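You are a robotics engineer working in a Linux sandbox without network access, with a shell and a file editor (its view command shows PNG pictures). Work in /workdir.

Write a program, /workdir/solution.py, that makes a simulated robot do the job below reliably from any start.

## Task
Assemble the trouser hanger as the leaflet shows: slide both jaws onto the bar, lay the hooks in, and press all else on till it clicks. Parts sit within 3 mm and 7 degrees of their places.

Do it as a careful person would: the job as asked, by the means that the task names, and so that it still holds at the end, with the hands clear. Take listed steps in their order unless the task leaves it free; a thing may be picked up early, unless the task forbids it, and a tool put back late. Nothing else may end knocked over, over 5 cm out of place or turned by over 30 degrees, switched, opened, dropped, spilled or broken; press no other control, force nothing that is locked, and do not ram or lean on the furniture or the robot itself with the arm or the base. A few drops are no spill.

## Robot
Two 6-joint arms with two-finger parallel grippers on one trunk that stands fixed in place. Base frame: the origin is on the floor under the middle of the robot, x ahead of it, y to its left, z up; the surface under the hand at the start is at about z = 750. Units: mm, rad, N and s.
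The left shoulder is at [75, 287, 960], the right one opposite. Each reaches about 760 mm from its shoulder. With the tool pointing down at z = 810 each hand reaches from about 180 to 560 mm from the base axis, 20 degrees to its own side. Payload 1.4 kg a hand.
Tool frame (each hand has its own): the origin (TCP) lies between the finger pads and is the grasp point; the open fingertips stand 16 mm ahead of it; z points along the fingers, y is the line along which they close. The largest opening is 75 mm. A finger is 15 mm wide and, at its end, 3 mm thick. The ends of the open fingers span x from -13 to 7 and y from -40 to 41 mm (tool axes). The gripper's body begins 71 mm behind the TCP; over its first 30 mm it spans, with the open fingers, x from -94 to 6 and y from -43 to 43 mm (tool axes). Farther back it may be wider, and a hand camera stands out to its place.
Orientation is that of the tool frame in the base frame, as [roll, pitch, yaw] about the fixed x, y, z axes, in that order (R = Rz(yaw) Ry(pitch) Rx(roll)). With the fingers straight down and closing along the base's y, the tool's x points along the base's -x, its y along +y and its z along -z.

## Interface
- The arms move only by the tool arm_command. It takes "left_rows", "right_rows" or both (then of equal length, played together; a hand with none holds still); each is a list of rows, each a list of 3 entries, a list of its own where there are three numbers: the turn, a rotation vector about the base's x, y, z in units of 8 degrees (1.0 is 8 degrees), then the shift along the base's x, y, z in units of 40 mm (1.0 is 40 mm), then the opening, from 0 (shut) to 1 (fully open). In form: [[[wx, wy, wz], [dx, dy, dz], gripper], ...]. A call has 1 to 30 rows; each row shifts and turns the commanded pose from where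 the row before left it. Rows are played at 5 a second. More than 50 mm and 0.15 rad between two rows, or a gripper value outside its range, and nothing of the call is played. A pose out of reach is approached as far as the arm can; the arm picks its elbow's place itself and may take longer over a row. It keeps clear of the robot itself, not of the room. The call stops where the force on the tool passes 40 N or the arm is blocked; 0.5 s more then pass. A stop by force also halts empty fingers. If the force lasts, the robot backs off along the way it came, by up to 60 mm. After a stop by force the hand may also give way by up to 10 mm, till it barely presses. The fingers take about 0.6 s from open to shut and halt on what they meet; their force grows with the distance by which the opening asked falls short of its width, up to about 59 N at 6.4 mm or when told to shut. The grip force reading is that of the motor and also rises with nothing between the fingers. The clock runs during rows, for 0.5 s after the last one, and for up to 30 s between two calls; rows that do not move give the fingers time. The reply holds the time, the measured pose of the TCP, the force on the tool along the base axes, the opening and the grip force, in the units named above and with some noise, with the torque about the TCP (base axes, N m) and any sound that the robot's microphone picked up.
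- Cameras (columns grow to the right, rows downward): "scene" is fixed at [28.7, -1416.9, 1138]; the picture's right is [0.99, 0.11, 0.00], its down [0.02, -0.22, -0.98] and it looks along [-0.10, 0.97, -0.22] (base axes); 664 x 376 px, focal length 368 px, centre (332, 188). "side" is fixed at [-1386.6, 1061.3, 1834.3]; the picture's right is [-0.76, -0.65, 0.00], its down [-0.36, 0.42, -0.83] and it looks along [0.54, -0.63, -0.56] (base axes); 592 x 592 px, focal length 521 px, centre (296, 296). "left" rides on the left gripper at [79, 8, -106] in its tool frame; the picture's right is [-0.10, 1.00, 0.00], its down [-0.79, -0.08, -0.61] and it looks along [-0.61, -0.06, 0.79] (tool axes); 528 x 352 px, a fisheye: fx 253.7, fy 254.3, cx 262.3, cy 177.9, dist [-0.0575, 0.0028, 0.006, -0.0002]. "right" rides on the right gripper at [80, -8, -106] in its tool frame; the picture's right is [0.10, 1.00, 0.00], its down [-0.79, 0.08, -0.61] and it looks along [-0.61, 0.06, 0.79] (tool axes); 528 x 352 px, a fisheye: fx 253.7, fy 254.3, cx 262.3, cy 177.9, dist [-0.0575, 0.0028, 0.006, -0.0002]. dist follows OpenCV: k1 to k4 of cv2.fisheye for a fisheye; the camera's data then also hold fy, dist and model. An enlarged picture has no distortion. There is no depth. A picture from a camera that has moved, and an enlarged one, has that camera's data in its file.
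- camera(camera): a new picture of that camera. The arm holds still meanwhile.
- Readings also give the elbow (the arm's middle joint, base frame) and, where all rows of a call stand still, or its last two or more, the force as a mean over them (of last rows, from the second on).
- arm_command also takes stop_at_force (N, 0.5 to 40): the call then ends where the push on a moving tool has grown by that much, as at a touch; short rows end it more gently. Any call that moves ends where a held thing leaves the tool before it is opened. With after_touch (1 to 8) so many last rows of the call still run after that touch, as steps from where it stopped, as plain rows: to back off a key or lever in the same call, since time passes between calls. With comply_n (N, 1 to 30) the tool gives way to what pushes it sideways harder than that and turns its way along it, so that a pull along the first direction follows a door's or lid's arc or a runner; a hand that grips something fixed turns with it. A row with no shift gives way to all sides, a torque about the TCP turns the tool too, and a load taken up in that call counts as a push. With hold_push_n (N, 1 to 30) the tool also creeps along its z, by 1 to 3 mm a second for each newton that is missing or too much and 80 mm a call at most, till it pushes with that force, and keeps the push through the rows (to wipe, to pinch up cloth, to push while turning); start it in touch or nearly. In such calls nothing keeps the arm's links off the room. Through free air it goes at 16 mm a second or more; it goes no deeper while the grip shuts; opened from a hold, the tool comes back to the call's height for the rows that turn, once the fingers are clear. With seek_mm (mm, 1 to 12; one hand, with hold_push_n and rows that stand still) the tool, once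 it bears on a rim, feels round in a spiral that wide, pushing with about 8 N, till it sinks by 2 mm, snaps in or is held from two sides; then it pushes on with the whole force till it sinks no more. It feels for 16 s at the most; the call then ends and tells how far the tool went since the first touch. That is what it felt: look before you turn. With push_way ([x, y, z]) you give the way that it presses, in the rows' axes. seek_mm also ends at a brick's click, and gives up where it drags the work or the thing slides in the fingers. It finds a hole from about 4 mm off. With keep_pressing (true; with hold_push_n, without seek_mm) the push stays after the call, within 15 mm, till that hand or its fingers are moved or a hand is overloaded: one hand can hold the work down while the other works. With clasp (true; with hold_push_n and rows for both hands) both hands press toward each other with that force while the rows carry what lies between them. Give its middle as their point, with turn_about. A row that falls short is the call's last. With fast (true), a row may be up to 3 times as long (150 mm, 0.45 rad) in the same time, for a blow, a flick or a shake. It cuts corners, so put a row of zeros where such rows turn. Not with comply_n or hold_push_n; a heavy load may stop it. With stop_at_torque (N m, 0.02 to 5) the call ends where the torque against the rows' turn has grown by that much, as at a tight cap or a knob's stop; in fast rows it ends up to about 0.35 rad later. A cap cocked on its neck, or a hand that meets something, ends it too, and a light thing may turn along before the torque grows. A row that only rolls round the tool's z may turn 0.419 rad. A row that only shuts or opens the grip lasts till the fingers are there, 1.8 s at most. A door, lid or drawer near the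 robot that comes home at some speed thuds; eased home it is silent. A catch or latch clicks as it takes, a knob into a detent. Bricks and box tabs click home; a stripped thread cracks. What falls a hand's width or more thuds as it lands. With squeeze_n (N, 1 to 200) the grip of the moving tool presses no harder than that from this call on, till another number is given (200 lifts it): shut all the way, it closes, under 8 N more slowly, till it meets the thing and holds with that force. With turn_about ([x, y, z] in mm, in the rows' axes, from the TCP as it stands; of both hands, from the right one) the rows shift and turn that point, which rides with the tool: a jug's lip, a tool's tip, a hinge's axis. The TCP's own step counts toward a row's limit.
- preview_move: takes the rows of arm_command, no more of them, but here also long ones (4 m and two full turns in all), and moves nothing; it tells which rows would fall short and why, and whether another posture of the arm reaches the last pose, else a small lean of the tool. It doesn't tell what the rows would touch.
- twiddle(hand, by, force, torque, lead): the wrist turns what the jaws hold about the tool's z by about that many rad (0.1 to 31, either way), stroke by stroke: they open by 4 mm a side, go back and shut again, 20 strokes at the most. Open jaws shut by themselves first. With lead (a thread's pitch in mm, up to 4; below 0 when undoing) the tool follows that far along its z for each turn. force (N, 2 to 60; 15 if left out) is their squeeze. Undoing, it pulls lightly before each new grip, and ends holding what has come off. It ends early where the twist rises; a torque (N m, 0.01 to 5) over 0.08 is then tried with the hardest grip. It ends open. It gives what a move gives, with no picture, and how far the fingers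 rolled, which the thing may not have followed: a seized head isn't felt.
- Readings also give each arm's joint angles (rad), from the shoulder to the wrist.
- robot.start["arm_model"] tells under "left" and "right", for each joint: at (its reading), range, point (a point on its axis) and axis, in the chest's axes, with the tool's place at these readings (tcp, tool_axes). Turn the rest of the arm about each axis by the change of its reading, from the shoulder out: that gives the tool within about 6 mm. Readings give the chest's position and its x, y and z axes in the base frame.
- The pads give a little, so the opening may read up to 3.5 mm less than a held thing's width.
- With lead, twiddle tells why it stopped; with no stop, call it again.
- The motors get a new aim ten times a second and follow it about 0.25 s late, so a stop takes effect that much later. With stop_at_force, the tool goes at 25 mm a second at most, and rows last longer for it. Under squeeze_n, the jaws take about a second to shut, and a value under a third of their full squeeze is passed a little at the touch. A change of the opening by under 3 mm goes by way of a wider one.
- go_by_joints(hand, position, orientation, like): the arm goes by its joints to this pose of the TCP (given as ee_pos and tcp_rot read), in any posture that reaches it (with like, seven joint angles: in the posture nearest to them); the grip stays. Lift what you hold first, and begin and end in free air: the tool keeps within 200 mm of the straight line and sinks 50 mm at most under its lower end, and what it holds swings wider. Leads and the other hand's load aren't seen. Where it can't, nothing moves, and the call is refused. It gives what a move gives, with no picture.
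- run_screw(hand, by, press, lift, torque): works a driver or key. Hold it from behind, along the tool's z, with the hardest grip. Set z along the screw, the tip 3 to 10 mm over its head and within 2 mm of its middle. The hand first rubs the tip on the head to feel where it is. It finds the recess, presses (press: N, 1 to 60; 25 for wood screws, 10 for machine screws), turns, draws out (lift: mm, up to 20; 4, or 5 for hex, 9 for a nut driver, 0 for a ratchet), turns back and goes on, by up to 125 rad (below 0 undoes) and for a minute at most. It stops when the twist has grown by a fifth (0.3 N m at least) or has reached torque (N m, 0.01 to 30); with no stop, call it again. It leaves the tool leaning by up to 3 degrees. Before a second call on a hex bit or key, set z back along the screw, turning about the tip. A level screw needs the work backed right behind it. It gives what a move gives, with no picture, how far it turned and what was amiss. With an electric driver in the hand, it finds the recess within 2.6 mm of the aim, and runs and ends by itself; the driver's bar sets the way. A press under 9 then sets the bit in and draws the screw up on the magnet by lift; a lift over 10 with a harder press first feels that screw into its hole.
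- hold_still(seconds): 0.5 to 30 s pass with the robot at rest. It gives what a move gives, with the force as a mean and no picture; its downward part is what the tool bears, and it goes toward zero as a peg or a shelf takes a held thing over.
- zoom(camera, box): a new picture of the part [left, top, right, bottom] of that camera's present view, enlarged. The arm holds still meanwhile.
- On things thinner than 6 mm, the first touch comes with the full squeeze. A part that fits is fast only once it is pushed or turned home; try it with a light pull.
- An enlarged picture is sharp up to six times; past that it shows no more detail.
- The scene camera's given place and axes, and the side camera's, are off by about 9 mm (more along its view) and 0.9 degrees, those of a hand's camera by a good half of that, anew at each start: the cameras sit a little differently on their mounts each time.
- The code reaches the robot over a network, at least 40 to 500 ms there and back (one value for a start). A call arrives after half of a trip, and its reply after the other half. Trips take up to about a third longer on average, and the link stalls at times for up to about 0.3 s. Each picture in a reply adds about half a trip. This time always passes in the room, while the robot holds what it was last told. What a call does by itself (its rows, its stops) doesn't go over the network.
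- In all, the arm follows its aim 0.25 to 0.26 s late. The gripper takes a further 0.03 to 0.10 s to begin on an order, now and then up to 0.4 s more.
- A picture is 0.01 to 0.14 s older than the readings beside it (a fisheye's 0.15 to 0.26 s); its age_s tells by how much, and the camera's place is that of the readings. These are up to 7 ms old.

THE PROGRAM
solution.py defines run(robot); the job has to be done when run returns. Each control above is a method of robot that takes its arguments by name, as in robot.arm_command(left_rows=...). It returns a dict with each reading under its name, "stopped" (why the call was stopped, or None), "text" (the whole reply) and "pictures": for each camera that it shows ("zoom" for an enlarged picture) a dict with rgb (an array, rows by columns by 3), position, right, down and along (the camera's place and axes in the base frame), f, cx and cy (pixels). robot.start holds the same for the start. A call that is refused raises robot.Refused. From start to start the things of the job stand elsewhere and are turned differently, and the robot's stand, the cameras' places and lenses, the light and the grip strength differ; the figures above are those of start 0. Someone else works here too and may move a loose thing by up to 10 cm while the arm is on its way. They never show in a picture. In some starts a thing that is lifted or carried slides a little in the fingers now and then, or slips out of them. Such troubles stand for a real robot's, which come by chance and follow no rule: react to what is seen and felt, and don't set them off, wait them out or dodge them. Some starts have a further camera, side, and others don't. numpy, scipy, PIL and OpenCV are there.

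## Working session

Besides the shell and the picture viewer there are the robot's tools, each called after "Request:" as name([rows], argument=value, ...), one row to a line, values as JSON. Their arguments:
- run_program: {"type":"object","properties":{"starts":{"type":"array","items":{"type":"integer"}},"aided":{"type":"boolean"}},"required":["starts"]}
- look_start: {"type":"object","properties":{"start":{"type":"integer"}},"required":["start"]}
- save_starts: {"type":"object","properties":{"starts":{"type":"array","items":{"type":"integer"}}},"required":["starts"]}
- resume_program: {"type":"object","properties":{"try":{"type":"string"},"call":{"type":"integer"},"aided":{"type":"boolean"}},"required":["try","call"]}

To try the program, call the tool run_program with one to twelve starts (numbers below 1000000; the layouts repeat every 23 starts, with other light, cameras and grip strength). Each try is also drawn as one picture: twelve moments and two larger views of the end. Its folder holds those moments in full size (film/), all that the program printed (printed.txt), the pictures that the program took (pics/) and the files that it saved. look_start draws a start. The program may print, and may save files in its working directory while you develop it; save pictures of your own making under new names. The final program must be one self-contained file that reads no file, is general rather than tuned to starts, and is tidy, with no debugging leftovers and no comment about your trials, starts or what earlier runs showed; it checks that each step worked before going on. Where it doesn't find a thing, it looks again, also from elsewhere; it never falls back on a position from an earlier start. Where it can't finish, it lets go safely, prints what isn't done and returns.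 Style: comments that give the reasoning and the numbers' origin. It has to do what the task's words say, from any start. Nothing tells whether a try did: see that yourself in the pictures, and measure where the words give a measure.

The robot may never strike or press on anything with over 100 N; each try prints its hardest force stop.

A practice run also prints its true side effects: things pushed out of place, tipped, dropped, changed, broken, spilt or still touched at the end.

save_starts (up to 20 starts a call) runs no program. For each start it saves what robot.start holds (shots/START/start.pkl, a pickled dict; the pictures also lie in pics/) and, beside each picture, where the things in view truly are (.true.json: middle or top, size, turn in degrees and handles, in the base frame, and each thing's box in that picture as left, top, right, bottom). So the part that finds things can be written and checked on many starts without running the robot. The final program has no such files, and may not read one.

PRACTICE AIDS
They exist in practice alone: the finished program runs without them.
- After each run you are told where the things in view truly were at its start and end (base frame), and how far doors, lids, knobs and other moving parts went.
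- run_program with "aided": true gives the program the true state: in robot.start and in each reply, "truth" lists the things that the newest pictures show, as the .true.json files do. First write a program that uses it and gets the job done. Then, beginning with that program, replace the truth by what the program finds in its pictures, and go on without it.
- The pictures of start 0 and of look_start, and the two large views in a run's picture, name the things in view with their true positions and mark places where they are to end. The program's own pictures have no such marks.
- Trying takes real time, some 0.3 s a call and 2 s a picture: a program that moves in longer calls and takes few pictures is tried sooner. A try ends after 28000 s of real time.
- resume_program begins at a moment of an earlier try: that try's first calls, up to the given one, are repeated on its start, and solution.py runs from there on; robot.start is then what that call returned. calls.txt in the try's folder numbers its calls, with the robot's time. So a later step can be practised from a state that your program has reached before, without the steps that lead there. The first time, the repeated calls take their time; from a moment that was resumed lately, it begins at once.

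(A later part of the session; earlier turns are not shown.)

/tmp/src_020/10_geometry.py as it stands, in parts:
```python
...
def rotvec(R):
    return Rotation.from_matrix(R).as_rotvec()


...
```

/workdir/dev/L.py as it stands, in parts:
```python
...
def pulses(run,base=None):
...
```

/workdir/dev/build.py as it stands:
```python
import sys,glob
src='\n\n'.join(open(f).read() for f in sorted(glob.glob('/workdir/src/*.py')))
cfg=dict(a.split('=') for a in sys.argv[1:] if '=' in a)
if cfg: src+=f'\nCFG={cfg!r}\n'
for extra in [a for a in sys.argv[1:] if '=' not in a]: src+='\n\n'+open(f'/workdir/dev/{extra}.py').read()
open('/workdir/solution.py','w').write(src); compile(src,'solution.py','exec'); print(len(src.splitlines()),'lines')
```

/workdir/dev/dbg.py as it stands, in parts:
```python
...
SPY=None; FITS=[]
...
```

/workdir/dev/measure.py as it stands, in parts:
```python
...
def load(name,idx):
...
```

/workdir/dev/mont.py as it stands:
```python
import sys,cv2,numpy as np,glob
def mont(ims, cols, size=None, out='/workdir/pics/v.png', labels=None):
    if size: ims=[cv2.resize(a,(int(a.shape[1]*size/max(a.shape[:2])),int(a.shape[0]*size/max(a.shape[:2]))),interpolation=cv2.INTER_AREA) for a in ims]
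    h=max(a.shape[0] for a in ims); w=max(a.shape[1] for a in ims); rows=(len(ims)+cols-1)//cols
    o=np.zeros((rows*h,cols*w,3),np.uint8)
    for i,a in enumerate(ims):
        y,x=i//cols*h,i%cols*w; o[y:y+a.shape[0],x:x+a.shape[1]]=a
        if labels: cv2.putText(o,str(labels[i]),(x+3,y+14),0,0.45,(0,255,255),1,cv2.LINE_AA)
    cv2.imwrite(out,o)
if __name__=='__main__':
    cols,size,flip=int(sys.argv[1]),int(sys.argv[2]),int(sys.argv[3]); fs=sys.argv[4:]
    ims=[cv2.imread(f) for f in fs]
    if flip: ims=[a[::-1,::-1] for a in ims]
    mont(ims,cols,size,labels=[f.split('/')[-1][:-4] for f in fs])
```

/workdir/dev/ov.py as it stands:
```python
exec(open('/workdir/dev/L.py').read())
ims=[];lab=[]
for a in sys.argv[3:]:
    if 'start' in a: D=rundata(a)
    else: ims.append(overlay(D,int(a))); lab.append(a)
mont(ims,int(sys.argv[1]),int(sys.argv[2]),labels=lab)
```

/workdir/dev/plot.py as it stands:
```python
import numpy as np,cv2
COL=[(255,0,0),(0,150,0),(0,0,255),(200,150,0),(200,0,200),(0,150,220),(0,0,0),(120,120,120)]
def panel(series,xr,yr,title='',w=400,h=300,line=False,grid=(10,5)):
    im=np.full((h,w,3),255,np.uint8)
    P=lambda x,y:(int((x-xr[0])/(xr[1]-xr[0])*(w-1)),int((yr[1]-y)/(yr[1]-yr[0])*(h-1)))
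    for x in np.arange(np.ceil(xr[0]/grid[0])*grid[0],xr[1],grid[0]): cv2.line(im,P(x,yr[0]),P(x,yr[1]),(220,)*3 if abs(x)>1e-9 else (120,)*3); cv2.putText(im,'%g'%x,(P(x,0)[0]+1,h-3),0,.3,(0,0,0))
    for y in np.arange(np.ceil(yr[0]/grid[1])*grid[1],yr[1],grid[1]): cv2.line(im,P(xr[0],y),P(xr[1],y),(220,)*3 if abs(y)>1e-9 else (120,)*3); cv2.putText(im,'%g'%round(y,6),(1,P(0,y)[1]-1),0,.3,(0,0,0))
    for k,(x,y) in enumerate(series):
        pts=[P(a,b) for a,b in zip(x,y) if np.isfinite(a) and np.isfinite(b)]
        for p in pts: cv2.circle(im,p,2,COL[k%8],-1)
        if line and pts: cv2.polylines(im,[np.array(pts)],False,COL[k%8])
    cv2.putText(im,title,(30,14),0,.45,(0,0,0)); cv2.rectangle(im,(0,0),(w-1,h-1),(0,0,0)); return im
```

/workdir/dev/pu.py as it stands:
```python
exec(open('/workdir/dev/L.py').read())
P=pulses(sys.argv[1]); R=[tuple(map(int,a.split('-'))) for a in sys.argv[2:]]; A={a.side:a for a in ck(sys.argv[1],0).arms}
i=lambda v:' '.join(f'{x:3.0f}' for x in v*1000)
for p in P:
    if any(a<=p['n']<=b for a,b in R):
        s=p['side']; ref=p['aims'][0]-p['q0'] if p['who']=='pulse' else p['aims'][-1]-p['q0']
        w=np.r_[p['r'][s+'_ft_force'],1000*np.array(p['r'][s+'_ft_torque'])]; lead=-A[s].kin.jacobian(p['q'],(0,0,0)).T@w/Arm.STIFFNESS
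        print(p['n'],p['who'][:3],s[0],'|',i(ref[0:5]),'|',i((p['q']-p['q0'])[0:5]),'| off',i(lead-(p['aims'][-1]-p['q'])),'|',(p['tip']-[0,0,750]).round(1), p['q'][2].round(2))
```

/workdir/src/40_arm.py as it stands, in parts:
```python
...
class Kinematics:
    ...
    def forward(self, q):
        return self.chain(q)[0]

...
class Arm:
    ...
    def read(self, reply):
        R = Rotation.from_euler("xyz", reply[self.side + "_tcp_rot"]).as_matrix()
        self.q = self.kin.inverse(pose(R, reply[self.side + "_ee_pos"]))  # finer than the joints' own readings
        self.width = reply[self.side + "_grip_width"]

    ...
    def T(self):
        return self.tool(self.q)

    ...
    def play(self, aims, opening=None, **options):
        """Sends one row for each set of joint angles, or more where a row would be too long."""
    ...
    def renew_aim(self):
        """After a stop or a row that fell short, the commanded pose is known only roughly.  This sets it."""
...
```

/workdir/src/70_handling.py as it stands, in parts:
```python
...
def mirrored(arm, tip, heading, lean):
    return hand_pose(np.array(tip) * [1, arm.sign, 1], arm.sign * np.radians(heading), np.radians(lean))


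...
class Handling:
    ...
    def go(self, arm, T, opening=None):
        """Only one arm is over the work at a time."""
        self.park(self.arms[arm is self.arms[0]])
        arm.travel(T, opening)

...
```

```bash
cd /workdir && cat > dev/creep.py <<'E'
exec(open('/workdir/dev/L.py').read())
def groups(run):
    P=pulses(run); G=[]
    for s in('left','right'):
        cur=[]
        for p in [p for p in P if p['side']==s]:
            if p['who']=='pulse': cur.append(p)
            elif np.abs(p['q']-p['q0']).max()>0.25 and cur: G.append(cur); cur=[]
        if cur: G.append(cur)
    return G
if __name__=='__main__':
  for g in groups(sys.argv[1]):
    if g[0]['side'][0]==sys.argv[2] and len(g)>3:
        d=np.array([p['q']-p['q0'] for p in g])*1000
        print(g[0]['n'],len(g),g[0]['q'].round(2),'creep sw %.1f el %.1f'%(d[:,0].mean(),d[:,2].mean()),'sd %.1f %.1f'%(d[:,0].std(),d[:,2].std()))
E
OMP_NUM_THREADS=1 python3 dev/creep.py 023_start29 r | head -32; echo; OMP_NUM_THREADS=1 python3 dev/creep.py 023_start26 l; sed -n '800,803p' runs/023_start29/calls.txt | cut -c1-200
```

```text
146 4 [ 0.91  0.71  1.69  0.67  1.56 -0.52] creep sw -0.5 el 0.7 sd 1.1 2.0
158 4 [-0.01  0.58  1.97  0.58  1.59  1.6 ] creep sw -0.3 el -0.8 sd 0.7 0.4
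206 8 [ 0.81  0.4   2.19  0.46  1.57 -0.74] creep sw -0.9 el -1.6 sd 1.1 2.2
224 4 [0.19 0.75 1.59 0.73 1.57 1.74] creep sw -0.3 el -0.5 sd 0.6 2.2
235 8 [ 0.86  0.9   1.35  0.79  1.6  -0.51] creep sw -0.4 el 0.4 sd 1.5 2.0
251 4 [ 0.24  0.54  1.98  0.55  1.58 -1.31] creep sw 0.5 el 0.1 sd 1.6 0.9
263 31 [0.7  0.63 1.79 0.69 1.58 0.88] creep sw -0.2 el 0.0 sd 1.0 1.2
340 14 [0.66 1.19 0.74 0.95 1.6  0.16] creep sw 0.1 el -8.4 sd 0.7 14.3
371 12 [0.56 0.7  1.66 0.44 1.79 0.74] creep sw -0.3 el -0.0 sd 0.7 2.6
397 14 [ 0.05  1.07  1.01  0.64  1.52 -0.11] creep sw -0.2 el -2.8 sd 1.0 5.5
418 6 [ 0.19  1.26  0.64  1.11  1.76 -1.75] creep sw 0.4 el -27.6 sd 0.5 27.3
432 4 [ 0.23  1.12  0.99  0.84  1.92 -1.79] creep sw -0.6 el 1.8 sd 0.4 2.8
442 6 [ 0.52  0.82  1.62  0.71  1.92 -1.28] creep sw -0.1 el -0.1 sd 1.2 2.7
456 5 [ 0.37  0.74  1.63  0.69  1.59 -1.06] creep sw 0.5 el 0.3 sd 0.8 0.6
470 7 [ 0.8   0.61  1.78  0.63  1.59 -1.1 ] creep sw 0.6 el 0.3 sd 1.4 1.8
489 7 [ 1.04  0.7   1.67  0.69  1.57 -0.51] creep sw -0.0 el 0.6 sd 0.8 1.5
504 10 [0.56 0.76 1.55 0.75 1.57 0.78] creep sw -0.2 el 0.1 sd 1.0 1.8
608 5 [-0.27  0.33  2.33  0.42  1.58  1.32] creep sw -0.3 el -0.4 sd 1.3 2.1
622 5 [0.32 0.61 1.85 0.6  1.57 1.09] creep sw -0.5 el 1.0 sd 1.1 2.5
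633 7 [ 0.97  0.72  1.67  0.62  1.55 -0.56] creep sw -0.1 el -0.8 sd 1.0 1.3
659 6 [0.15 0.41 2.2  0.45 1.58 0.37] creep sw 0.1 el -0.4 sd 1.2 0.8
730 8 [0.43 1.1  0.94 0.67 1.59 0.11] creep sw 0.3 el 3.4 sd 1.0 6.1
745 6 [0.38 0.55 1.97 0.29 1.84 0.92] creep sw -0.2 el -0.2 sd 1.6 1.7
759 5 [0.22 0.87 1.43 0.89 1.45 0.77] creep sw -1.2 el 0.3 sd 1.6 1.7
774 19 [0.4  0.48 2.14 0.57 1.48 0.62] creep sw -0.2 el 0.0 sd 0.9 0.9
875 5 [-0.01  0.66  1.77  0.64  1.57 -0.71] creep sw -0.1 el 0.3 sd 0.8 1.7
889 17 [ 0.39  0.36  2.25  0.43  1.5  -0.94] creep sw -0.8 el -0.0 sd 1.0 1.0
922 28 [0.22 0.47 2.07 0.6  1.52 0.48] creep sw -1.2 el -0.2 sd 1.5 1.5
965 7 [ 0.43  0.39  2.21  0.48  1.57 -0.84] creep sw -3.2 el 0.5 sd 1.4 1.7
980 37 [0.21 0.48 2.09 0.58 1.53 0.5 ] creep sw -1.3 el 0.1 sd 1.4 1.3
1030 9 [ 0.49  0.46  2.1   0.61  1.68 -0.77] creep sw -3.3 el 0.4 sd 1.8 0.9
1047 35 [0.21 0.46 2.09 0.6  1.52 0.51] creep sw -3.9 el 0.2 sd 1.7 1.1

166 4 [ 0.16  0.78  1.56  0.76  1.62 -0.91] creep sw 0.3 el 0.9 sd 0.7 1.1
306 13 [0.56 0.8  1.49 0.51 1.77 0.52] creep sw -0.1 el 0.1 sd 0.7 1.9
379 7 [0.19 1.01 1.12 0.98 1.62 0.86] creep sw 0.7 el -0.0 sd 0.7 2.1
395 7 [0.57 0.9  1.3  0.91 1.63 0.55] creep sw 0.1 el -0.3 sd 0.7 2.1
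427 5 [ 0.73  0.56  2.    0.56  1.61 -0.35] creep sw 0.5 el -2.3 sd 0.7 3.3
452 13 [0.16 0.46 2.09 0.37 1.63 0.14] creep sw -0.2 el -0.1 sd 0.8 1.0
576 4 [ 0.72  0.54  2.02  0.55  1.61 -0.35] creep sw 0.6 el 0.1 sd 0.4 0.7
590 6 [0.37 0.51 2.04 0.56 1.6  0.35] creep sw 0.3 el 0.0 sd 0.5 1.0
605 14 [0.55 1.14 0.91 0.58 1.77 0.32] creep sw -0.1 el -3.7 sd 0.8 6.5
626 4 [0.56 1.03 1.18 0.32 1.81 0.31] creep sw 0.3 el -1.9 sd 0.2 2.8
701 4 [ 0.07  0.57  1.97  0.28  1.2  -0.95] creep sw 0.8 el -0.1 sd 0.9 0.2
714 5 [ 0.24  0.78  1.56  0.76  1.61 -0.83] creep sw -0.7 el 0.4 sd 0.4 0.9
729 13 [ 0.36  0.49  2.03  0.55  1.54 -1.19] creep sw -0.2 el -0.0 sd 0.9 1.7
858 11 [0.35 0.56 1.9  0.66 1.6  0.35] creep sw -0.2 el -0.5 sd 1.1 1.2
922 14 [0.56 1.2  0.77 0.52 1.96 0.46] creep sw -0.2 el -22.4 sd 0.5 18.2
941 28 [0.55 1.22 0.78 0.48 1.96 0.45] creep sw -0.2 el -21.6 sd 0.5 21.1
979 14 [0.55 1.23 0.77 0.47 1.94 0.44] creep sw -0.3 el -38.9 sd 0.8 26.2
998 14 [0.55 1.22 0.77 0.48 1.94 0.44] creep sw -0.5 el -26.8 sd 0.7 17.8
1017 14 [0.55 1.2  0.79 0.49 1.94 0.45] creep sw -0.5 el -30.9 sd 0.7 29.0
1036 14 [0.56 1.22 0.78 0.48 1.95 0.44] creep sw -0.5 el -31.0 sd 0.6 50.5
1055 14 [0.55 1.21 0.78 0.48 1.95 0.45] creep sw -0.3 el -31.9 sd 0.7 37.9
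1074 10 [0.54 1.15 0.93 0.37 1.84 0.31] creep sw -0.4 el -6.9 sd 0.8 4.7
1086 6 [0.54 0.91 1.38 0.15 1.83 0.31] creep sw -0.3 el -1.0 sd 0.7 1.7
1103 25 [0.51 1.07 0.97 0.6  1.75 0.31] creep sw -0.4 el -11.9 sd 1.1 8.9
1149 4 [ 0.26  0.56  2.06 -0.12  1.4  -0.15] creep sw -0.4 el -0.7 sd 0.9 0.5
1172 17 [0.35 0.52 1.9  0.68 1.62 0.36] creep sw -0.4 el -0.4 sd 1.0 1.1
1324 10 [0.33 0.64 1.81 0.67 1.61 0.33] creep sw -0.4 el -0.4 sd 0.8 1.4
800 922.3 s zoom
801 927.4 s arm_command
802 933.8 s arm_command
803 934.0 s camera
```

```bash
cd /workdir && cat > dev/creep2.py <<'E'
__name__='x'
exec(open('/workdir/dev/creep.py').read())
import glob
rows=[]
for d in sorted(glob.glob('runs/023_*')):
    run=d[5:]
    for g in groups(run):
        for p in g:
            rows.append((int(run[-2:]),p['side']=='left',p['n'],*p['q0'],*(p['q']-p['q0'])*1000,*(p['aims'][0]-p['aims'][-1])*1000,*(p['aims'][-1]-p['q0'])*1000))
np.save('dev/pulses23.npy',np.array(rows))
E
OMP_NUM_THREADS=1 python3 dev/creep2.py; python3 - <<'E'
import numpy as np
np.set_printoptions(precision=1,suppress=True,linewidth=200)
R=np.load('/workdir/dev/pulses23.npy'); q=R[:,3:9]; d=R[:,9:15]; u=R[:,15:21]
for a,b in zip([.4,.7,.8,.9,1,1.1,1.25,1.5,1.8,2.1],[.7,.8,.9,1,1.1,1.25,1.5,1.8,2.1,2.6]):
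    m=(q[:,2]>a)&(q[:,2]<=b); print(a,b,m.sum(),'el %.1f sd %.1f'%(d[m,2].mean(),d[m,2].std()),'sw sd %.1f'%d[m,0].std())
print()
for s in range(23,35):
  for l in(0,1):
    m=(R[:,0]==s)&(R[:,1]==l)&(q[:,2]<1.05)
    if m.sum(): 
        n=R[m,2]; br=np.r_[0,np.where(np.diff(n)>12)[0]+1,len(n)]
        print(s,'rl'[l],' | '.join(f'n{n[a]:.0f} x{b-a} b{q[m,2][a]:.2f} {d[m,2][a:b].mean():.0f}±{d[m,2][a:b].std():.0f}' for a,b in zip(br,br[1:])))
E
```

```text
0.4 0.7 86 el -31.7 sd 31.9 sw sd 0.6
0.7 0.8 89 el -11.9 sd 13.9 sw sd 0.8
0.8 0.9 170 el -0.8 sd 9.7 sw sd 0.9
0.9 1 256 el 0.3 sd 7.3 sw sd 1.1
1 1.1 324 el 1.4 sd 7.4 sw sd 1.0
1.1 1.25 662 el 1.1 sd 4.2 sw sd 1.1
1.25 1.5 1091 el 0.6 sd 3.1 sw sd 1.2
1.5 1.8 1540 el 0.2 sd 2.0 sw sd 1.1
1.8 2.1 1205 el -0.0 sd 1.4 sw sd 1.5
2.1 2.6 655 el 0.1 sd 1.4 sw sd 2.1

23 r n274 x28 b0.98 0±3 | n399 x7 b0.99 0±2 | n586 x14 b1.04 0±1 | n834 x10 b0.82 0±3 | n856 x4 b0.88 1±2 | n1153 x5 b0.93 -1±3
23 l n199 x3 b1.01 -1±1 | n812 x14 b0.73 -26±54 | n1054 x12 b1.05 -8±6
24 r n775 x9 b1.01 6±6 | n998 x5 b0.96 19±10 | n1020 x24 b0.84 7±12 | n1193 x14 b0.82 9±11
24 l n331 x20 b0.90 -6±9 | n467 x5 b0.70 7±12 | n487 x6 b1.02 -4±6 | n1112 x11 b1.04 -25±8
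25 r n901 x2 b0.87 3±1
25 l n245 x11 b0.86 5±8
26 r n273 x2 b1.02 2±5 | n337 x3 b0.87 0±3 | n758 x9 b0.91 -2±2 | n1203 x6 b1.04 0±2
26 l n296 x2 b0.84 -5±8 | n605 x14 b0.91 -4±7 | n922 x122 b0.78 -26±30 | n1103 x25 b0.98 -12±9
27 r n142 x6 b0.98 -1±2 | n380 x14 b0.92 -1±4 | n460 x10 b0.47 8±16 | n483 x9 b0.74 -0±9 | n693 x14 b1.02 1±3 | n809 x3 b0.92 1±2
27 l n335 x6 b0.95 -1±2 | n639 x6 b0.98 -0±3
28 r n226 x14 b0.78 6±10 | n331 x1 b0.84 3±0 | n710 x12 b0.93 -0±5 | n840 x2 b0.81 -1±0 | n1142 x8 b1.00 6±7
28 l n373 x14 b0.88 -3±5 | n464 x5 b0.91 1±1
29 r n340 x14 b0.75 -8±14 | n397 x24 b1.01 -8±18 | n730 x8 b0.94 3±6
30 r n163 x9 b0.91 4±6 | n483 x7 b0.97 1±2
30 l n425 x5 b1.04 0±2 | n511 x7 b1.04 -0±4 | n633 x2 b0.95 -4±1 | n648 x14 b1.02 -2±4 | n774 x14 b1.02 -1±2 | n900 x2 b1.04 8±2
31 r n465 x7 b0.98 11±11 | n838 x6 b0.90 1±3 | n972 x9 b0.87 -1±6 | n1071 x4 b1.02 2±5 | n1158 x17 b0.90 -1±6
31 l n324 x14 b0.97 5±11 | n1115 x2 b0.79 -10±16
32 r n155 x8 b0.98 -0±3 | n833 x6 b0.85 1±6
32 l n661 x8 b0.97 13±9
33 r n153 x7 b0.92 -1±6
33 l n234 x10 b1.05 -5±7 | n370 x14 b0.83 -0±5 | n1071 x3 b1.02 1±3
34 r n549 x14 b0.80 -1±10 | n1056 x7 b0.86 -4±4
34 l n262 x11 b0.90 1±3 | n858 x1 b0.93 -0±0 | n872 x2 b0.84 2±4
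```

```bash
cd /workdir && grep CHECKPOINT runs/023_start26/log.txt | awk '{print $6}' | tr '\n' ' '; cat > dev/exp_aim.py <<'E'
def degauss(arm,q0):
    aims=[]
    for k in range(20): aims+=[q0+np.array([25,45,40,35,35,35])/1000*(1-k/22)*(-1)**k]*3
    arm.play(aims+[q0]*3)
    D=arm.kin.forward(arm.q); T=arm.kin.forward(q0)
    print(arm.side,'bend %.2f'%q0[2],'dq',((arm.q-q0)*1000).round(),'dx',(D[:3,3]-T[:3,3]).round(1),(rotvec(D[:3,:3]@T[:3,:3].T)*1000).round())
def main(job):
    for arm in job.arms:
        for rep in range(2):
            for st in (((400,150,900),-20,0),((620,30,850),-20,40)):
                job.go(arm,mirrored(arm,*st)); arm.bias=np.zeros(6); q0=arm.q.copy()
                degauss(arm,q0)
            if rep==0:
                t=SPY.t; q=arm.q; arm.renew_aim(); print('renewed',SPY.t-t,((arm.q-q)*1000).round())
E
python3 dev/build.py dbg exp_aim resume=023_start26
```

```text
151 172 196 267 289 328 370 409 412 434 476 501 525 569 599 620 641 686 707 751 783 821 838 877 915 935 954 973 992 1011 1030 1049 1068 1093 1097 1134 1155 1196 1225 1301 1318 1344 2384 lines
```

Request:
resume_program(try="023_start26", call=915)

```text
start 26: the program ran to its end; ended at 1194 s after 36 calls; force stops 0; side effects: none; picture: runs/024_start26/film.png
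truly, at the start (base frame, mm): white hanger frame middle [461.0, -73.0, 759.0], turned -96.0 degrees; large grey hook middle [597.0, -232.0, 755.0], turned -175.0 degrees; small grey hook middle [331.0, -376.0, 756.0], turned -161.0 degrees; blue hanger jaw middle [313.0, 29.0, 761.0], turned -45.0 degrees; blue hanger jaw middle [515.0, -482.0, 761.0], turned 82.0 degrees; white neck cover middle [510.0, 192.0, 757.0], turned 130.0 degrees; red size button middle [576.0, -357.0, 755.0], turned 93.0 degrees; black grip pad middle [343.0, 197.0, 754.0], turned 79.0 degrees; white hanger lever middle [337.0, 352.0, 754.0], turned -48.0 degrees; wide steel spring middle [623.0, 17.0, 760.0], turned -178.0 degrees; grey end stop middle [630.0, 239.0, 757.0], turned 7.0 degrees; black grip pad middle [573.0, 21.0, 754.0], turned -10.0 degrees; white hanger lever middle [343.0, -155.0, 754.0], turned 104.0 degrees; wide steel spring middle [560.0, -45.0, 760.0], turned 8.0 degrees; grey end stop middle [595.0, -122.0, 757.0], turned -127.0 degrees; blue packet middle [375.0, 465.0, 758.0], turned -6.0 degrees
truly, at the end (base frame, mm): white hanger frame middle [400.0, 67.0, 759.0], turned -89.0 degrees; large grey hook middle [453.0, 68.0, 755.0], turned -89.0 degrees; small grey hook middle [360.0, 66.0, 756.0], turned -89.0 degrees; blue hanger jaw middle [370.0, 186.0, 761.0], turned -89.0 degrees; blue hanger jaw middle [374.0, -46.0, 761.0], turned -89.0 degrees; red size button middle [388.0, 67.0, 767.0], turned 143.0 degrees; black grip pad middle [334.0, 186.0, 757.0], turned 91.0 degrees; white hanger lever middle [370.0, 186.0, 765.0], turned -89.0 degrees; wide steel spring middle [623.0, 17.0, 760.0], turned -178.0 degrees; black grip pad middle [338.0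, -47.0, 757.0], turned -90.0 degrees; white hanger lever middle [374.0, -46.0, 765.0], turned -89.0 degrees; wide steel spring middle [560.0, -45.0, 760.0], turned 8.0 degrees; grey end stop middle [391.0, -88.0, 757.0], turned -90.0 degrees; leaflet middle [799.0, -115.0, 883.0], turned -89.0 degrees; blue packet middle [375.0, 465.0, 758.0], turned -6.0 degrees; brown mailer right inner wall middle [410.0, 581.0, 751.0], turned to 0.0 degrees (shut 90.0, open 0.0)
truly, parts that move: brown mailer right inner wall turns from 90 (shut) to 0 (open) degrees: 0 at the start, 0 to 0 on the way, 0 at the end
resume /workdir/runs/023_start26/ck_1020.1.pkl 1020.2
left bend 1.29 dq [ -2.  13. -10.   2.   2.  -4.] dx [ 2.1  0.4 -2.3] [ 3.  3. -2.]
left bend 0.91 dq [ -2.  13. -26.   8.  -1.  -2.] dx [ 3.3 -0.5  1.1] [-2. -5. -0.]
renewed 0.8000000000001819 [ 0. -1.  2. -1.  0.  0.]
left bend 1.30 dq [ 1.  5.  1.  2. -0.  1.] dx [-1.1  0.1 -1.9] [ 3.  7. -0.]
left bend 0.91 dq [-2.  9. 11.  1. -3. -0.] dx [-3.   2.2 -9.6] [ 8. 19. -0.]
right bend 1.31 dq [2. 1. 3. 3. 2. 1.] dx [-1.6 -0.1 -0.9] [-4.  6.  1.]
right bend 0.91 dq [ 2. -6.  5. -8.  3. -2.] dx [0.6 1.4 2.5] [ 1. -9.  2.]
renewed 0.8000000000001819 [ 1.  1. -1.  1.  2.  1.]
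right bend 1.31 dq [-2. -1. -3.  2. -1. -3.] dx [ 0.5 -0.4  1. ] [ 2. -2.  1.]
right bend 0.89 dq [ 0. 11.  2. -4. -0. -2.] dx [-0.6 -0.1 -6.4] [-4.  7.  2.]
real 234 cpu 2
```

```bash
cd /workdir && dev/lg 023_start33 925 1010; OMP_NUM_THREADS=1 python3 dev/pu.py 023_start33 962-974 | cut -c1-140; echo; dev/lg 023_start32 495 560; echo; dev/lg 023_start30 545 590; echo; dev/lg 023_start26 1093 1150
```

```text
[927 p327] REPLY {'heard': 'snap'} 
[927 p327] pushed 8 [0.23 0.55 -1.14]
[928 p327] >> pick lever <right lean 0 cost 0.4 at [381. -319.] -176>
[942 p331] >> insert lever on the left <right lean 0 cost 0.3 at [382. -83.] 91>
[945 p333] fit sight_hanger frame 0.83/1232 [0.08 -1.19 -1.41] [0.4 -0.2 0.1]
[945 p333] jaw [-120.14 0.37 0.09] 0.28 0.76
[946 p334] fit sight_hanger frame 0.83/709 [-0.03 -0.03 -1.69] [0.2 -0.1 -0. ]
[949 p335] fit sight_hanger frame 0.93/829 [1.52 0.43 -0.79] [-0.3 0.3 0. ]
[953 p336] fit sight_hanger frame 0.92/890 [-1.29 -0.86 -0.88] [-0.1 0.2 -0.2]
[957 p337] aligned [0.38 -0.69 10.51]
[959 p337] entered [-0.6 1.7 5.64]
[961 p338] REPLY {'heard': 'snap'} 
[964 p339] fit sight_hanger frame 0.70/1089 [0.86 0.37 1.16] [-0.7 1.6 -0.3]
[964 p339] fit sight_hanger jaw 0.61/409 [0.06 -0.11 -0.02] [0.1 -0. 0. ]
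[964 p339] sits lever on the left 0.91 [0.12 -1.21 -0.79] [0.85 -1.34 0.14]
[964 p339] >> pick lever <left lean -10 cost 1.5 at [469. 394.] -135>
[971 p342] REPLY {} stopped in row 2 (left hand): the force on the tool passed its limit at 40 N (the readings are from after the 
[971 p342] SETBACK the left arm was stopped: stopped in row 2 (left hand): the force on the tool passed its limit at 40 N (the rea
[974 p342] >> pick lever <left lean -10 cost 2.1 at [469. 393.] -135>
[986 p346] >> insert lever on the right <left lean -10 cost 1.1 at [380. 155.] 90>
[989 p348] jaw [116.78 -0.04 0.16] -0.72 0.78
[995 p351] aligned [-0.21 -1.42 10.31]
[997 p351] entered [0.44 0.96 5.95]
[999 p352] REPLY {'heard': 'snap'} 
[1002 p353] sits lever on the right 0.93 [0.03 0.15 0.69] [0.41 -0.36 -0.02]
[1002 p353] >> pick spring <right lean 0 cost 0.3 at [458. -361.] -46>
962 fin r |   0   3   0  -3  -1 |   1   0   0  -0   0 | off   0 -11 -14 -74   2   7 | [405.7 -80.2  13.5] 1.43
963 fol r |  -0 -36 -27  63  -1 |  -2 -36 -38  63  -0 | off  -3   0  -9   9   3  -8 | [409.5 -79.   37. ] 1.39
965 fol r | -1262 -755 628 154  24 | -1254 -760 620 161  26 | off   8  -2  -5   9  -2   2 | [ 232.3 -459.3  153.3] 2.01
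966 fol l | 313 531 -183 -406 -166 | 309 540 -191 -403 -163 | off  -1  16   6  68  -1 -11 | [451.5 412.5  34.8] 1.83
969 fol l |   5  44  31 -79  -3 |   2  53  24 -75   0 | off   0  14  -4  -1  -4  -1 | [451.2 411.4  11.3] 1.85
971 pul l |  -0  71  -0 -39 -57 |  -3  29  -0  -9 -20 | off   0  37   4   7 -22  -5 | [449.5 408.    2.1] 1.85
972 fin l |  -0   0  -0  -1  -1 |  -0  -2   1   7  -2 | off  -3   3  -4 -32   5   7 | [448.  407.    2.5] 1.85
973 fol l |   0 -81 -30 109  -1 |  -1 -81 -22 101  -1 | off   4  -5   2 -27 -21  -4 | [446.8 406.6  35.4] 1.83

[508 p233] >> slide_on jaw on the left <left lean 0 cost 0.3 at [387. 137.] -102>
[520 p237] fit sight_hanger frame 0.85/1228 [-0.48 1.76 0.6 ] [-0.1 -0.1 -0.8]
[520 p237] fit sight_jaw jaw 0.85/348 [-0.3 0.42 0.12] [0.3 0.1 2.1]
[520 p237] jaw [-181.57 -4.04 0.16] 2.11 0.85
[520 p237] SETBACK the jaw on the left is not on the bar
[522 p237] >> reexamine jaw on the left
[524 p238] fit sight_jaw jaw 0.94/370 [-0.27 -0.29 -0.09] [-0.4 -0.1 2.3]
[524 p238] jaw [-182.61 -4.1 -0.11] 2.25 0.94
[526 p239] fit sight_hanger frame 0.77/1277 [-1.17 -0.63 0.83] [-0.2 0.3 0.2]
[526 p239] jaw [-182.02 -4.03 -0.24] 2.13 0.86
[526 p239] >> look_for jaw
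[548 p256] >> pick jaw <left lean 0 cost 1.0 at [383. 123.] -101>

[546 p232] jaw [-117.69 -0.32 0.05] -0.57 0.93
[546 p232] >> pick jaw <right lean 0 cost 0.4 at [410. -317.] 0>
[560 p236] >> slide_on jaw on the right <right lean 0 cost 0.2 at [373. -265.] -91>
[563 p238] fit refit jaw 0.50/336 [-0.3 0.49 -0.09] [-0.1 -0.3 -1.1]
[563 p238] fit refit jaw 0.59/346 [-1.24 0.48 -2.81] [5. -0.1 3.2]
[563 p238] SETBACK the jaw has slipped
[564 p238] >> put <right lean 0 cost 0.0 at [410. -317.] 0>
[573 p240] fit locate jaw 0.91/366 [-0.65 4.87 -9.7 ] [0.1 -0.2 -0.5]
[573 p240] >> pick jaw <right lean -10 cost 0.4 at [406. -315.] -0>
[582 p244] >> slide_on jaw on the right <right lean -10 cost 0.4 at [374. -264.] -90>

[1093 p397] >> look_for spring
[1097 p400] >> pick spring <left lean 28 cost 4.3 at [573. 51.] 172>
[1119 p404] fit refit spring 0.23/186 [0.58 -0.23 -0.08] [-0.3 -0.2 -1.6]
[1119 p404] fit refit spring 0.58/120 [-2.05 0.09 1.61] [-5.8 3.2 1.8]
[1119 p404] SETBACK the spring has slipped
[1120 p404] >> put <left lean 28 cost 0.0 at [573. 51.] 172>
[1134 p406] fit locate spring 0.93/240 [3.46 -0.55 3.78] [-0.8 -2.5 0.2]
[1134 p406] >> pick spring <left lean 35 cost 5.9 at [606. 42.] 172>
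[1145 p410] fit refit spring 0.51/129 [0.16 0.09 -0.03] [-4.3 -1.7 -3.3]
[1145 p410] fit refit spring 0.47/68 [0.97 -0.72 -0.78] [2.8 1.7 0.8]
[1145 p410] >> put <left lean 35 cost 4.5 at [475. 175.] 150>
```

```bash
cd /workdir && OMP_NUM_THREADS=1 python3 dev/ov.py 4 400 023_start30 236 238 023_start32 236 237 023_start26 404 410 023_start33 342 345
```

```text
(no output)
```

View /workdir/pics/v.png

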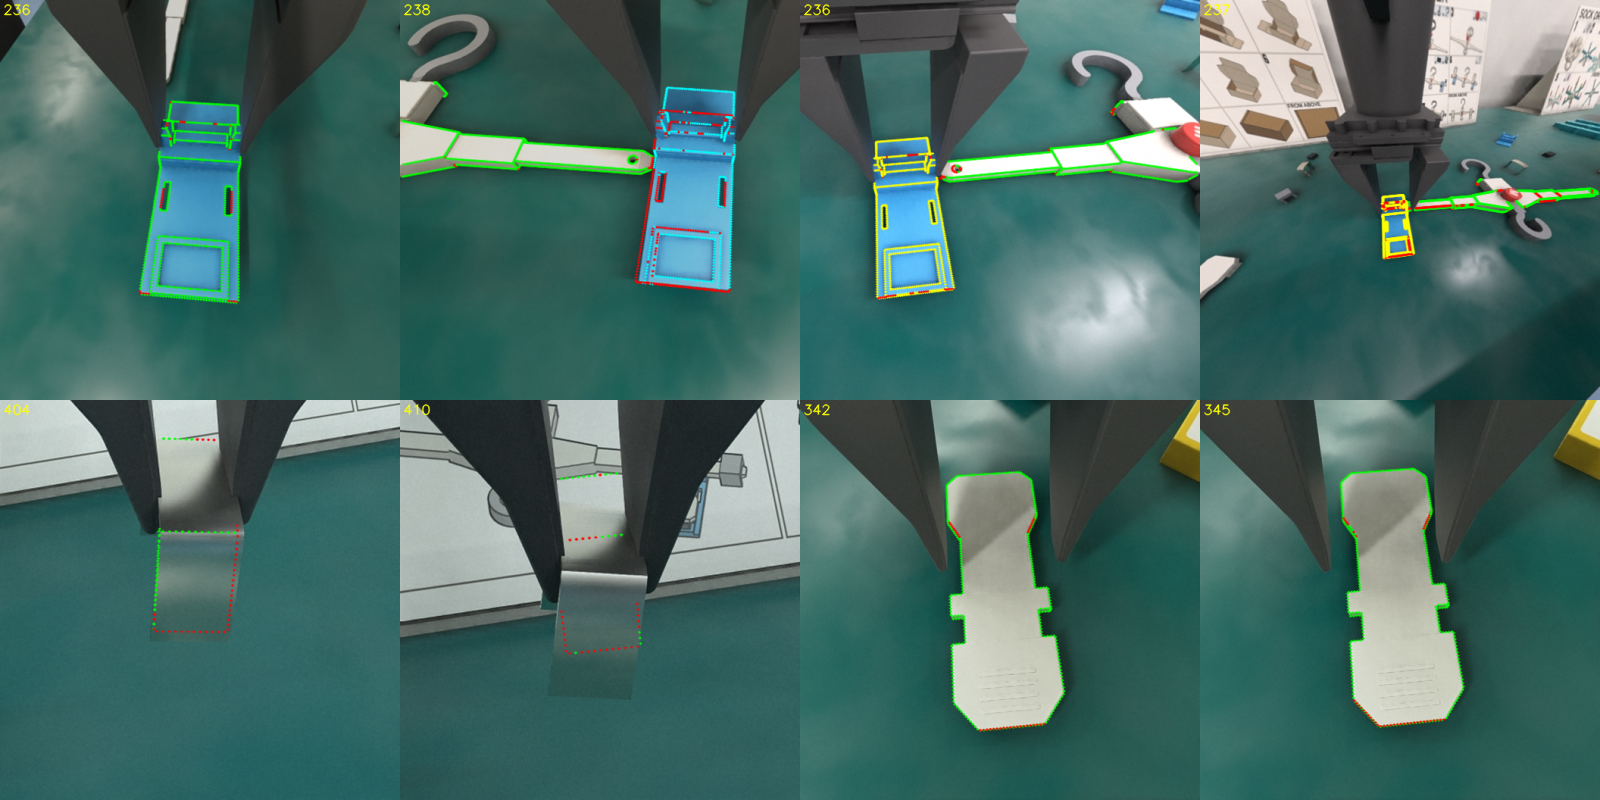

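```bash
cd /workdir && cat dev/ed.py; grep -l "left the tool" runs/*/log.txt; ls runs | cut -d_ -f1 | uniq -c | tr '\n' ' '; cat src/50_bench.py src/25_kinds.py
```

```text
def sub(f,a,b):
    f=f if '/' in f else [g for g in __import__('glob').glob(f'/workdir/src/{f}*.py')][0]
    s=open(f).read(); assert s.count(a)==1,(f,a[:80],s.count(a)); open(f,'w').write(s.replace(a,b))
runs/020_start7/log.txt
runs/023_start28/log.txt
      1 002       1 003       1 004       1 005       1 006       1 007       3 008       2 009       2 010      12 011       1 012      12 013       1 014       1 015       1 016       1 017       1 018       1 019      11 020       1 021       4 022      12 023       1 024 # --------------------------------------------------------------------------------------
# What is known of the bench
# --------------------------------------------------------------------------------------

class Part(Body):
    def __init__(self, kind, T):
        super().__init__(kind.shape, T)
        self.kind = kind
        self.seat = None  # its place in the hanger, once it is there
        self.stay = object()  # stands for its present stay at one spot; renewed whenever it may have moved
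        self.sighting = None

    def __str__(self):
        return self.kind.name

    def touched(self):
        self.stay, self.sighting = object(), None


def outlines(shape, T):
    return [apply(T, piece) for piece in shape.pieces]


def in_the_way(parts, convex_outlines, gap):
    """The parts that, seen from above, come nearer than `gap` to one of the outlines."""
    hulls = [ConvexHull(outline[:, :2]).equations for outline in convex_outlines]
    return [part for part in parts if any(
        (apply(part.T, part.shape.points[::4])[:, :2] @ h[:, :2].T + h[:, 2]).max(axis=1).min() < gap for h in hulls)]


def overlap(a, b):
    return np.linalg.norm(a.centre - b.centre) < a.shape.radius + b.shape.radius and any(
        in_the_way([one], outlines(other.shape, other.T), -1.5) for one, other in ((a, b), (b, a)))


def levelled(T, eye, middle):
    """Pose T, slid along the line of sight till it lies on the bench: a picture tells distance least well."""
    centre = apply(T, middle)
    x, y, _ = eye + (centre - eye) * (TABLE + middle[2] - eye[2]) / (centre[2] - eye[2])
    return flat(x, y, yaw_of(T)) @ shift(*-middle[:2])


Sighting = collections.namedtuple("Sighting", "arm q shape stay relative share", defaults=[0.9])


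def calibrate(arms, sightings):
    """Finds the arms' errors such that each part lies on the bench, and at one spot for all who saw it."""
    size = len(Arm.SPREAD)
    marks, records = {}, []
    for s in sightings:
        long = s.shape.radius > 100  # both ends of the frame count, as it also shows its direction well
        for k, point in enumerate([(0, 0, 8)] + [(x, 0, 6) for x in (-140, 140)] if long else [s.shape.middle]):
            records.append((s, point, marks.setdefault((s.stay, k), len(marks))))
    spots = np.full((len(marks), 2), np.nan)
    for softness in (12, 4, 3):
        H = np.diag(np.r_[np.tile(1 / Arm.SPREAD ** 2, len(arms)), np.full(spots.size, 1e-6)])
        gradient = np.r_[np.concatenate([-arm.errors / Arm.SPREAD ** 2 for arm in arms]), np.zeros(spots.size)]
        for _, group in itertools.groupby(records, lambda record: id(record[0].q)):
            group = list(group)
            arm, q = group[0][0][:2]
            camera, leverage = arm.camera(q), arm.leverage(q)
            tool, points, axes = arm.kin.chain(arm.true_joints(q))
            for s, point, mark in group:
                seen = apply(camera @ s.relative, point)
                if np.isnan(spots[mark, 0]):
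                    spots[mark] = seen[:2]
                joints = np.cross(axes, seen - points).T
                J = np.hstack([joints, joints * leverage, np.eye(3), -skew(seen - arm.kin.shoulder), tool[:3, :3],
                               -skew(seen - apply(tool, TIP)) @ tool[:3, :3], -np.eye(3)[:, :2]])
                # Distance follows from the apparent size, whose edges are good to about 0.1 mm.
                ray, distance = unit(seen - camera[:3, 3]), np.linalg.norm(seen - camera[:3, 3])
                noise_along = distance * (0.004 + 0.12 / s.shape.radius)
                W = np.linalg.inv((0.5 + 0.002 * distance) ** 2 * np.eye(3) + noise_along ** 2 * np.outer(ray, ray))
                miss = np.r_[spots[mark], TABLE + point[2]] - seen
                W /= 1 + miss @ W @ miss / softness ** 2 if arm.errors.any() else 1
                index = np.r_[arms.index(arm) * size + np.arange(size), len(arms) * size + 2 * mark + np.arange(2)]
                H[np.ix_(index, index)] += J.T @ W @ J
                gradient[index] += J.T @ W @ miss
        change = np.linalg.solve(H, gradient)
        for k, arm in enumerate(arms):
            arm.errors = arm.errors + change[k * size:(k + 1) * size]
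        spots += change[len(arms) * size:].reshape(-1, 2)


def find_fingertips(arm):
    """Where the camera sits, from where it sees the fingertips: (share of edges found, its pose in the tool)."""
    view = arm.zoom(arm.tip, 48)
    view.T = arm.stated_mount
    tips = Body(fingertips_shape(arm.width), np.eye(4))
    roots = Body(Shape("black", finger_pieces(arm.width - 3, [(3, -20, 8, 8)] + FINGER[2:]), spacing=20), np.eye(4))
    roots.ride_on(tips)
    results = []
    for farther in (0, -4, 4, -8, 8, -12, 12):
        tips.T = pose(p=farther * unit(TIP - view.eye))
        for reach in (18, 4):
            tips.T = best_of(search(view, tips, [roots], reach))[1]
        share = fit(view, tips, [roots], [9, 9, 9, 0.3, 0.3, 0.5], TIP, (2, 2, 1.2, 0.7, 0.5, 0.4)).share
        results.append((share, inv(tips.T) @ view.T))
    return best_of(results)


class Bench:
    """The parts that were found, and a map of where bare mat has been seen."""

    CELL, CORNER, CELLS = 2.0, np.array([0.0, -750.0]), (500, 750)

    def __init__(self, arms):
        self.arms, self.parts, self.sightings, self.last_seen = arms, [], [], {}
        self.mat = np.zeros(self.CELLS, np.uint8)

    def cells(self, points):
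        index = np.clip((points[:, :2] - self.CORNER) // self.CELL, 0, np.array(self.CELLS) - 1).astype(int)
        return index[:, 0], index[:, 1]

    def paint(self, layer, points, value, margin):
        hull = cv2.convexHull(np.stack(self.cells(points)[::-1], axis=1).astype(np.int32))
        cv2.fillConvexPoly(layer, hull, value)
        cv2.polylines(layer, [hull], True, value, max(1, round(2 * margin / self.CELL)))

    def loose(self, kind):
        return [part for part in self.parts if part.kind is kind and part.carrier is None]

    def riders(self, base):
        return [rider for part in self.parts if part.carrier is base for rider in (part, *self.riders(part))]

    def missing(self):
        return [kind for kind in KINDS if sum(part.kind is kind for part in self.parts) < 1 + (kind in TWINS)]

    def note_mat(self, view, hand):
        """Glare, parts and fingers can only hide the mat, so one picture that shows it is enough."""
        shown = cv2.erode(((likeness(view.image, "mat") > 0.5) & ~view.silhouette([hand], 3)).astype(np.uint8), None)
        index = np.argwhere(self.mat == 0)
        points = np.c_[(index + 0.5) * self.CELL + self.CORNER, np.full(len(index), TABLE)]
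        steep = np.linalg.norm(points - view.eye, axis=1) < 1.8 * (view.eye[2] - TABLE)
        index, pixels = index[steep], view.project(points[steep])
        inside = view.inside(pixels)
        self.mat[tuple(index[inside].T)] = shown[tuple(pixels[inside].astype(int).T[::-1])]

    def note(self, arm, part, relative, share):
        """Takes in a sighting of a part that lies on the bench; it also serves to calibrate the arm."""
        part.sighting = Sighting(arm, arm.q, part.shape, part.stay, relative, share)
        self.sightings.append(part.sighting)
        calibrate(self.arms, self.sightings)
        for known in self.parts:
            if known.sighting is not None:
                camera = known.sighting.arm.camera(known.sighting.q)
                known.T = levelled(camera @ known.sighting.relative, camera[:3, 3], known.shape.middle)

    def scan(self, arm, again=False):
        """Examines the patches in the hand's view; those of known parts only if asked to look `again`."""
        wide = arm.picture()
        if not again:
            self.forget_absent(wide, arm.body())
        known = [arm.body()] + ([] if again else self.parts)
        patches = [(colour, wide.project(patch)) for colour, patch in blobs(wide, known)]
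        below = wide.project(wide.eye - UP)
        # The nearest come first: what they tell of the arm's errors helps with the others.
        for colour, pixels in sorted(patches, key=lambda p: np.linalg.norm(p[1].mean(axis=0) - below)):
            wide.T = arm.camera(arm.q)
            patch = wide.on_plane(pixels, TABLE + 8)
            centre, radius = enclosing_ball(patch)
            area = cv2.contourArea(patch[:, :2].astype(np.float32))
            part_sized = 80 < area < 9000 and radius < (190 if area > 2500 else 70)
            if not part_sized or np.linalg.norm(centre - wide.eye) > min(1.8 * (wide.eye[2] - TABLE), 430):
                continue
            if not (again or self.missing() or np.linalg.norm((centre - arm.tip)[:2]) < radius + 50):
                continue
            view = arm.zoom(centre, radius + 15)
            found = recognise(view, colour, patch, [arm.body()])
            if found:
                share, kind, T = found
                part = self.identify(Part(kind, levelled(T, view.eye, kind.shape.middle)), arm, again)
                if part is not None:
                    self.note(arm, part, inv(view.T) @ T, share)
        wide.T = arm.camera(arm.q)
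        if not again:
            self.note_mat(wide, arm.body())
        return wide

    def lose(self, part):
        self.parts.remove(part)
        self.last_seen[part.kind.name] = part.centre

    def forget_absent(self, view, hand):
        """Drops the loose parts in whose places the picture shows bare mat."""
        mat = likeness(view.image, "mat")
        for part in [p for p in self.parts if p.carrier is None and p.kind is not FRAME]:
            if np.linalg.norm(part.centre - view.eye) < 350 and share_in_sight(view, part, [hand]) > 0.9 \
                    and (mat[view.silhouette([part], 1)] > 0.5).mean() > (0.97 if part.kind is SPRING else 0.8):
                self.lose(part)

    def identify(self, new, arm, surveying):
        """The known part that the new one is, give or take the arms' errors, or else the new one itself."""
        distance = {part: np.linalg.norm(part.centre - new.centre) for part in self.loose(new.kind)}
        for part in sorted(distance, key=distance.get):
            in_this_picture = part.sighting is not None and part.sighting.q is arm.q
            turn = wrap(np.degrees(yaw_of(part.T) - yaw_of(new.T)), new.kind.period)
            if distance[part] < (10 if in_this_picture else 45) and abs(turn) < 10:
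                return part
        if not surveying:
            if any(part.carrier is not arm and part.shape.radius > new.shape.radius and overlap(part, new)
                   for part in self.parts):
                return None
            if new.kind not in self.missing():  # one too many: the nearest must have been moved here
                moved = min(distance, key=distance.get, default=None)
                if moved is None or distance[moved] > 130:
                    return None
                moved.touched()
                return moved
        self.parts.append(new)
        self.last_seen.pop(new.kind.name, None)
        return new

    def weed(self):
        """A part that is half hidden may be taken for another.  Keeps what was seen most often and best."""
        support = collections.Counter()
        for sighting in self.sightings:
            support[sighting.stay] += sighting.share ** 4 * sighting.shape.radius ** 0.5
        candidates, self.parts = sorted(self.parts, key=lambda part: -support[part.stay]), []
        for part in candidates:
            if part.kind in self.missing() and not any(overlap(part, other) for other in self.parts):
                self.parts.append(part)
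        self.sightings = [s for s in self.sightings if any(s.stay is part.stay for part in self.parts)]
# --------------------------------------------------------------------------------------
# The kinds of part, and how each can be gripped
# --------------------------------------------------------------------------------------

# A hold, in the part's axes: the middle of the faces that are pinched, the height of the fingers' lowest
# point, the direction in which they close (degrees from x), and whether it leaves room to seat the part.
Hold = collections.namedtuple("Hold", "x y z closing width seats askew", defaults=[False, 0])
# `period` is the turn, in degrees, after which the part looks and fits the same.
Kind = collections.namedtuple("Kind", "name shape period holds")


def ring_holds(y, radius, band_degrees):
    across = [Hold(0, y, 3, closing, 2 * radius + 8, closing == 0) for closing in (0, -18, -36)]
    return across + [Hold(*arc(y, radius, degrees, degrees, 1)[0], 3, degrees, 8) for degrees in band_degrees]


FRAME = Kind("frame", frame_shape(), 360, [Hold(0, 27, 3, 0, 28)] + [Hold(x, 0, 3, 90, 16) for x in (-68, 68)])
SMALL_HOOK = Kind("small hook", small_hook_shape(), 360, ring_holds(-46, 14, ()) + [Hold(0, -10, 3, 0, 14)])
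LARGE_HOOK = Kind("large hook", large_hook_shape(), 360,
                  ring_holds(88, 24, range(30, 180, 30)) + [Hold(0, 37, 3, 0, 7)])
BUTTON = Kind("button", button_shape(), 15, [Hold(0, 0, 3.5, 0, 22, True)])
COVER = Kind("neck cover", cover_shape(), 180, [Hold(0, 0, 4.5, 0, 35, True), Hold(0, 0, 4.5, 90, 27)])
JAW = Kind("jaw", jaw_shape(), 360, [Hold(0, 0, 11.5, 0, 36, True), Hold(0, 0, 5, 90, 20)])
PAD = Kind("pad", pad_shape(), 180, [Hold(0, 0, 3.3, 0, 22, True), Hold(0, 0, 2.5, 90, 14, False)])
STOP = Kind("end stop", stop_shape(), 180, [Hold(0, 0, 5, 90, 20, True), Hold(0, 0, 5, 0, 16)])
LEVER = Kind("lever", lever_shape(), 360,
             [Hold(0, -25, 2, 0, 25, True), Hold(0, 13, 2, 0, 34), Hold(0, -50, 2, 0, 34)])
SPRING = Kind("spring", spring_shape(), 180, [Hold(0, 0, 12, 0, 29, True), Hold(0, 0, 10, 90, 12)])
KINDS = [FRAME, SMALL_HOOK, LARGE_HOOK, BUTTON, COVER, JAW, PAD, STOP, LEVER, SPRING]
TWINS = [JAW, PAD, STOP, LEVER, SPRING]
```

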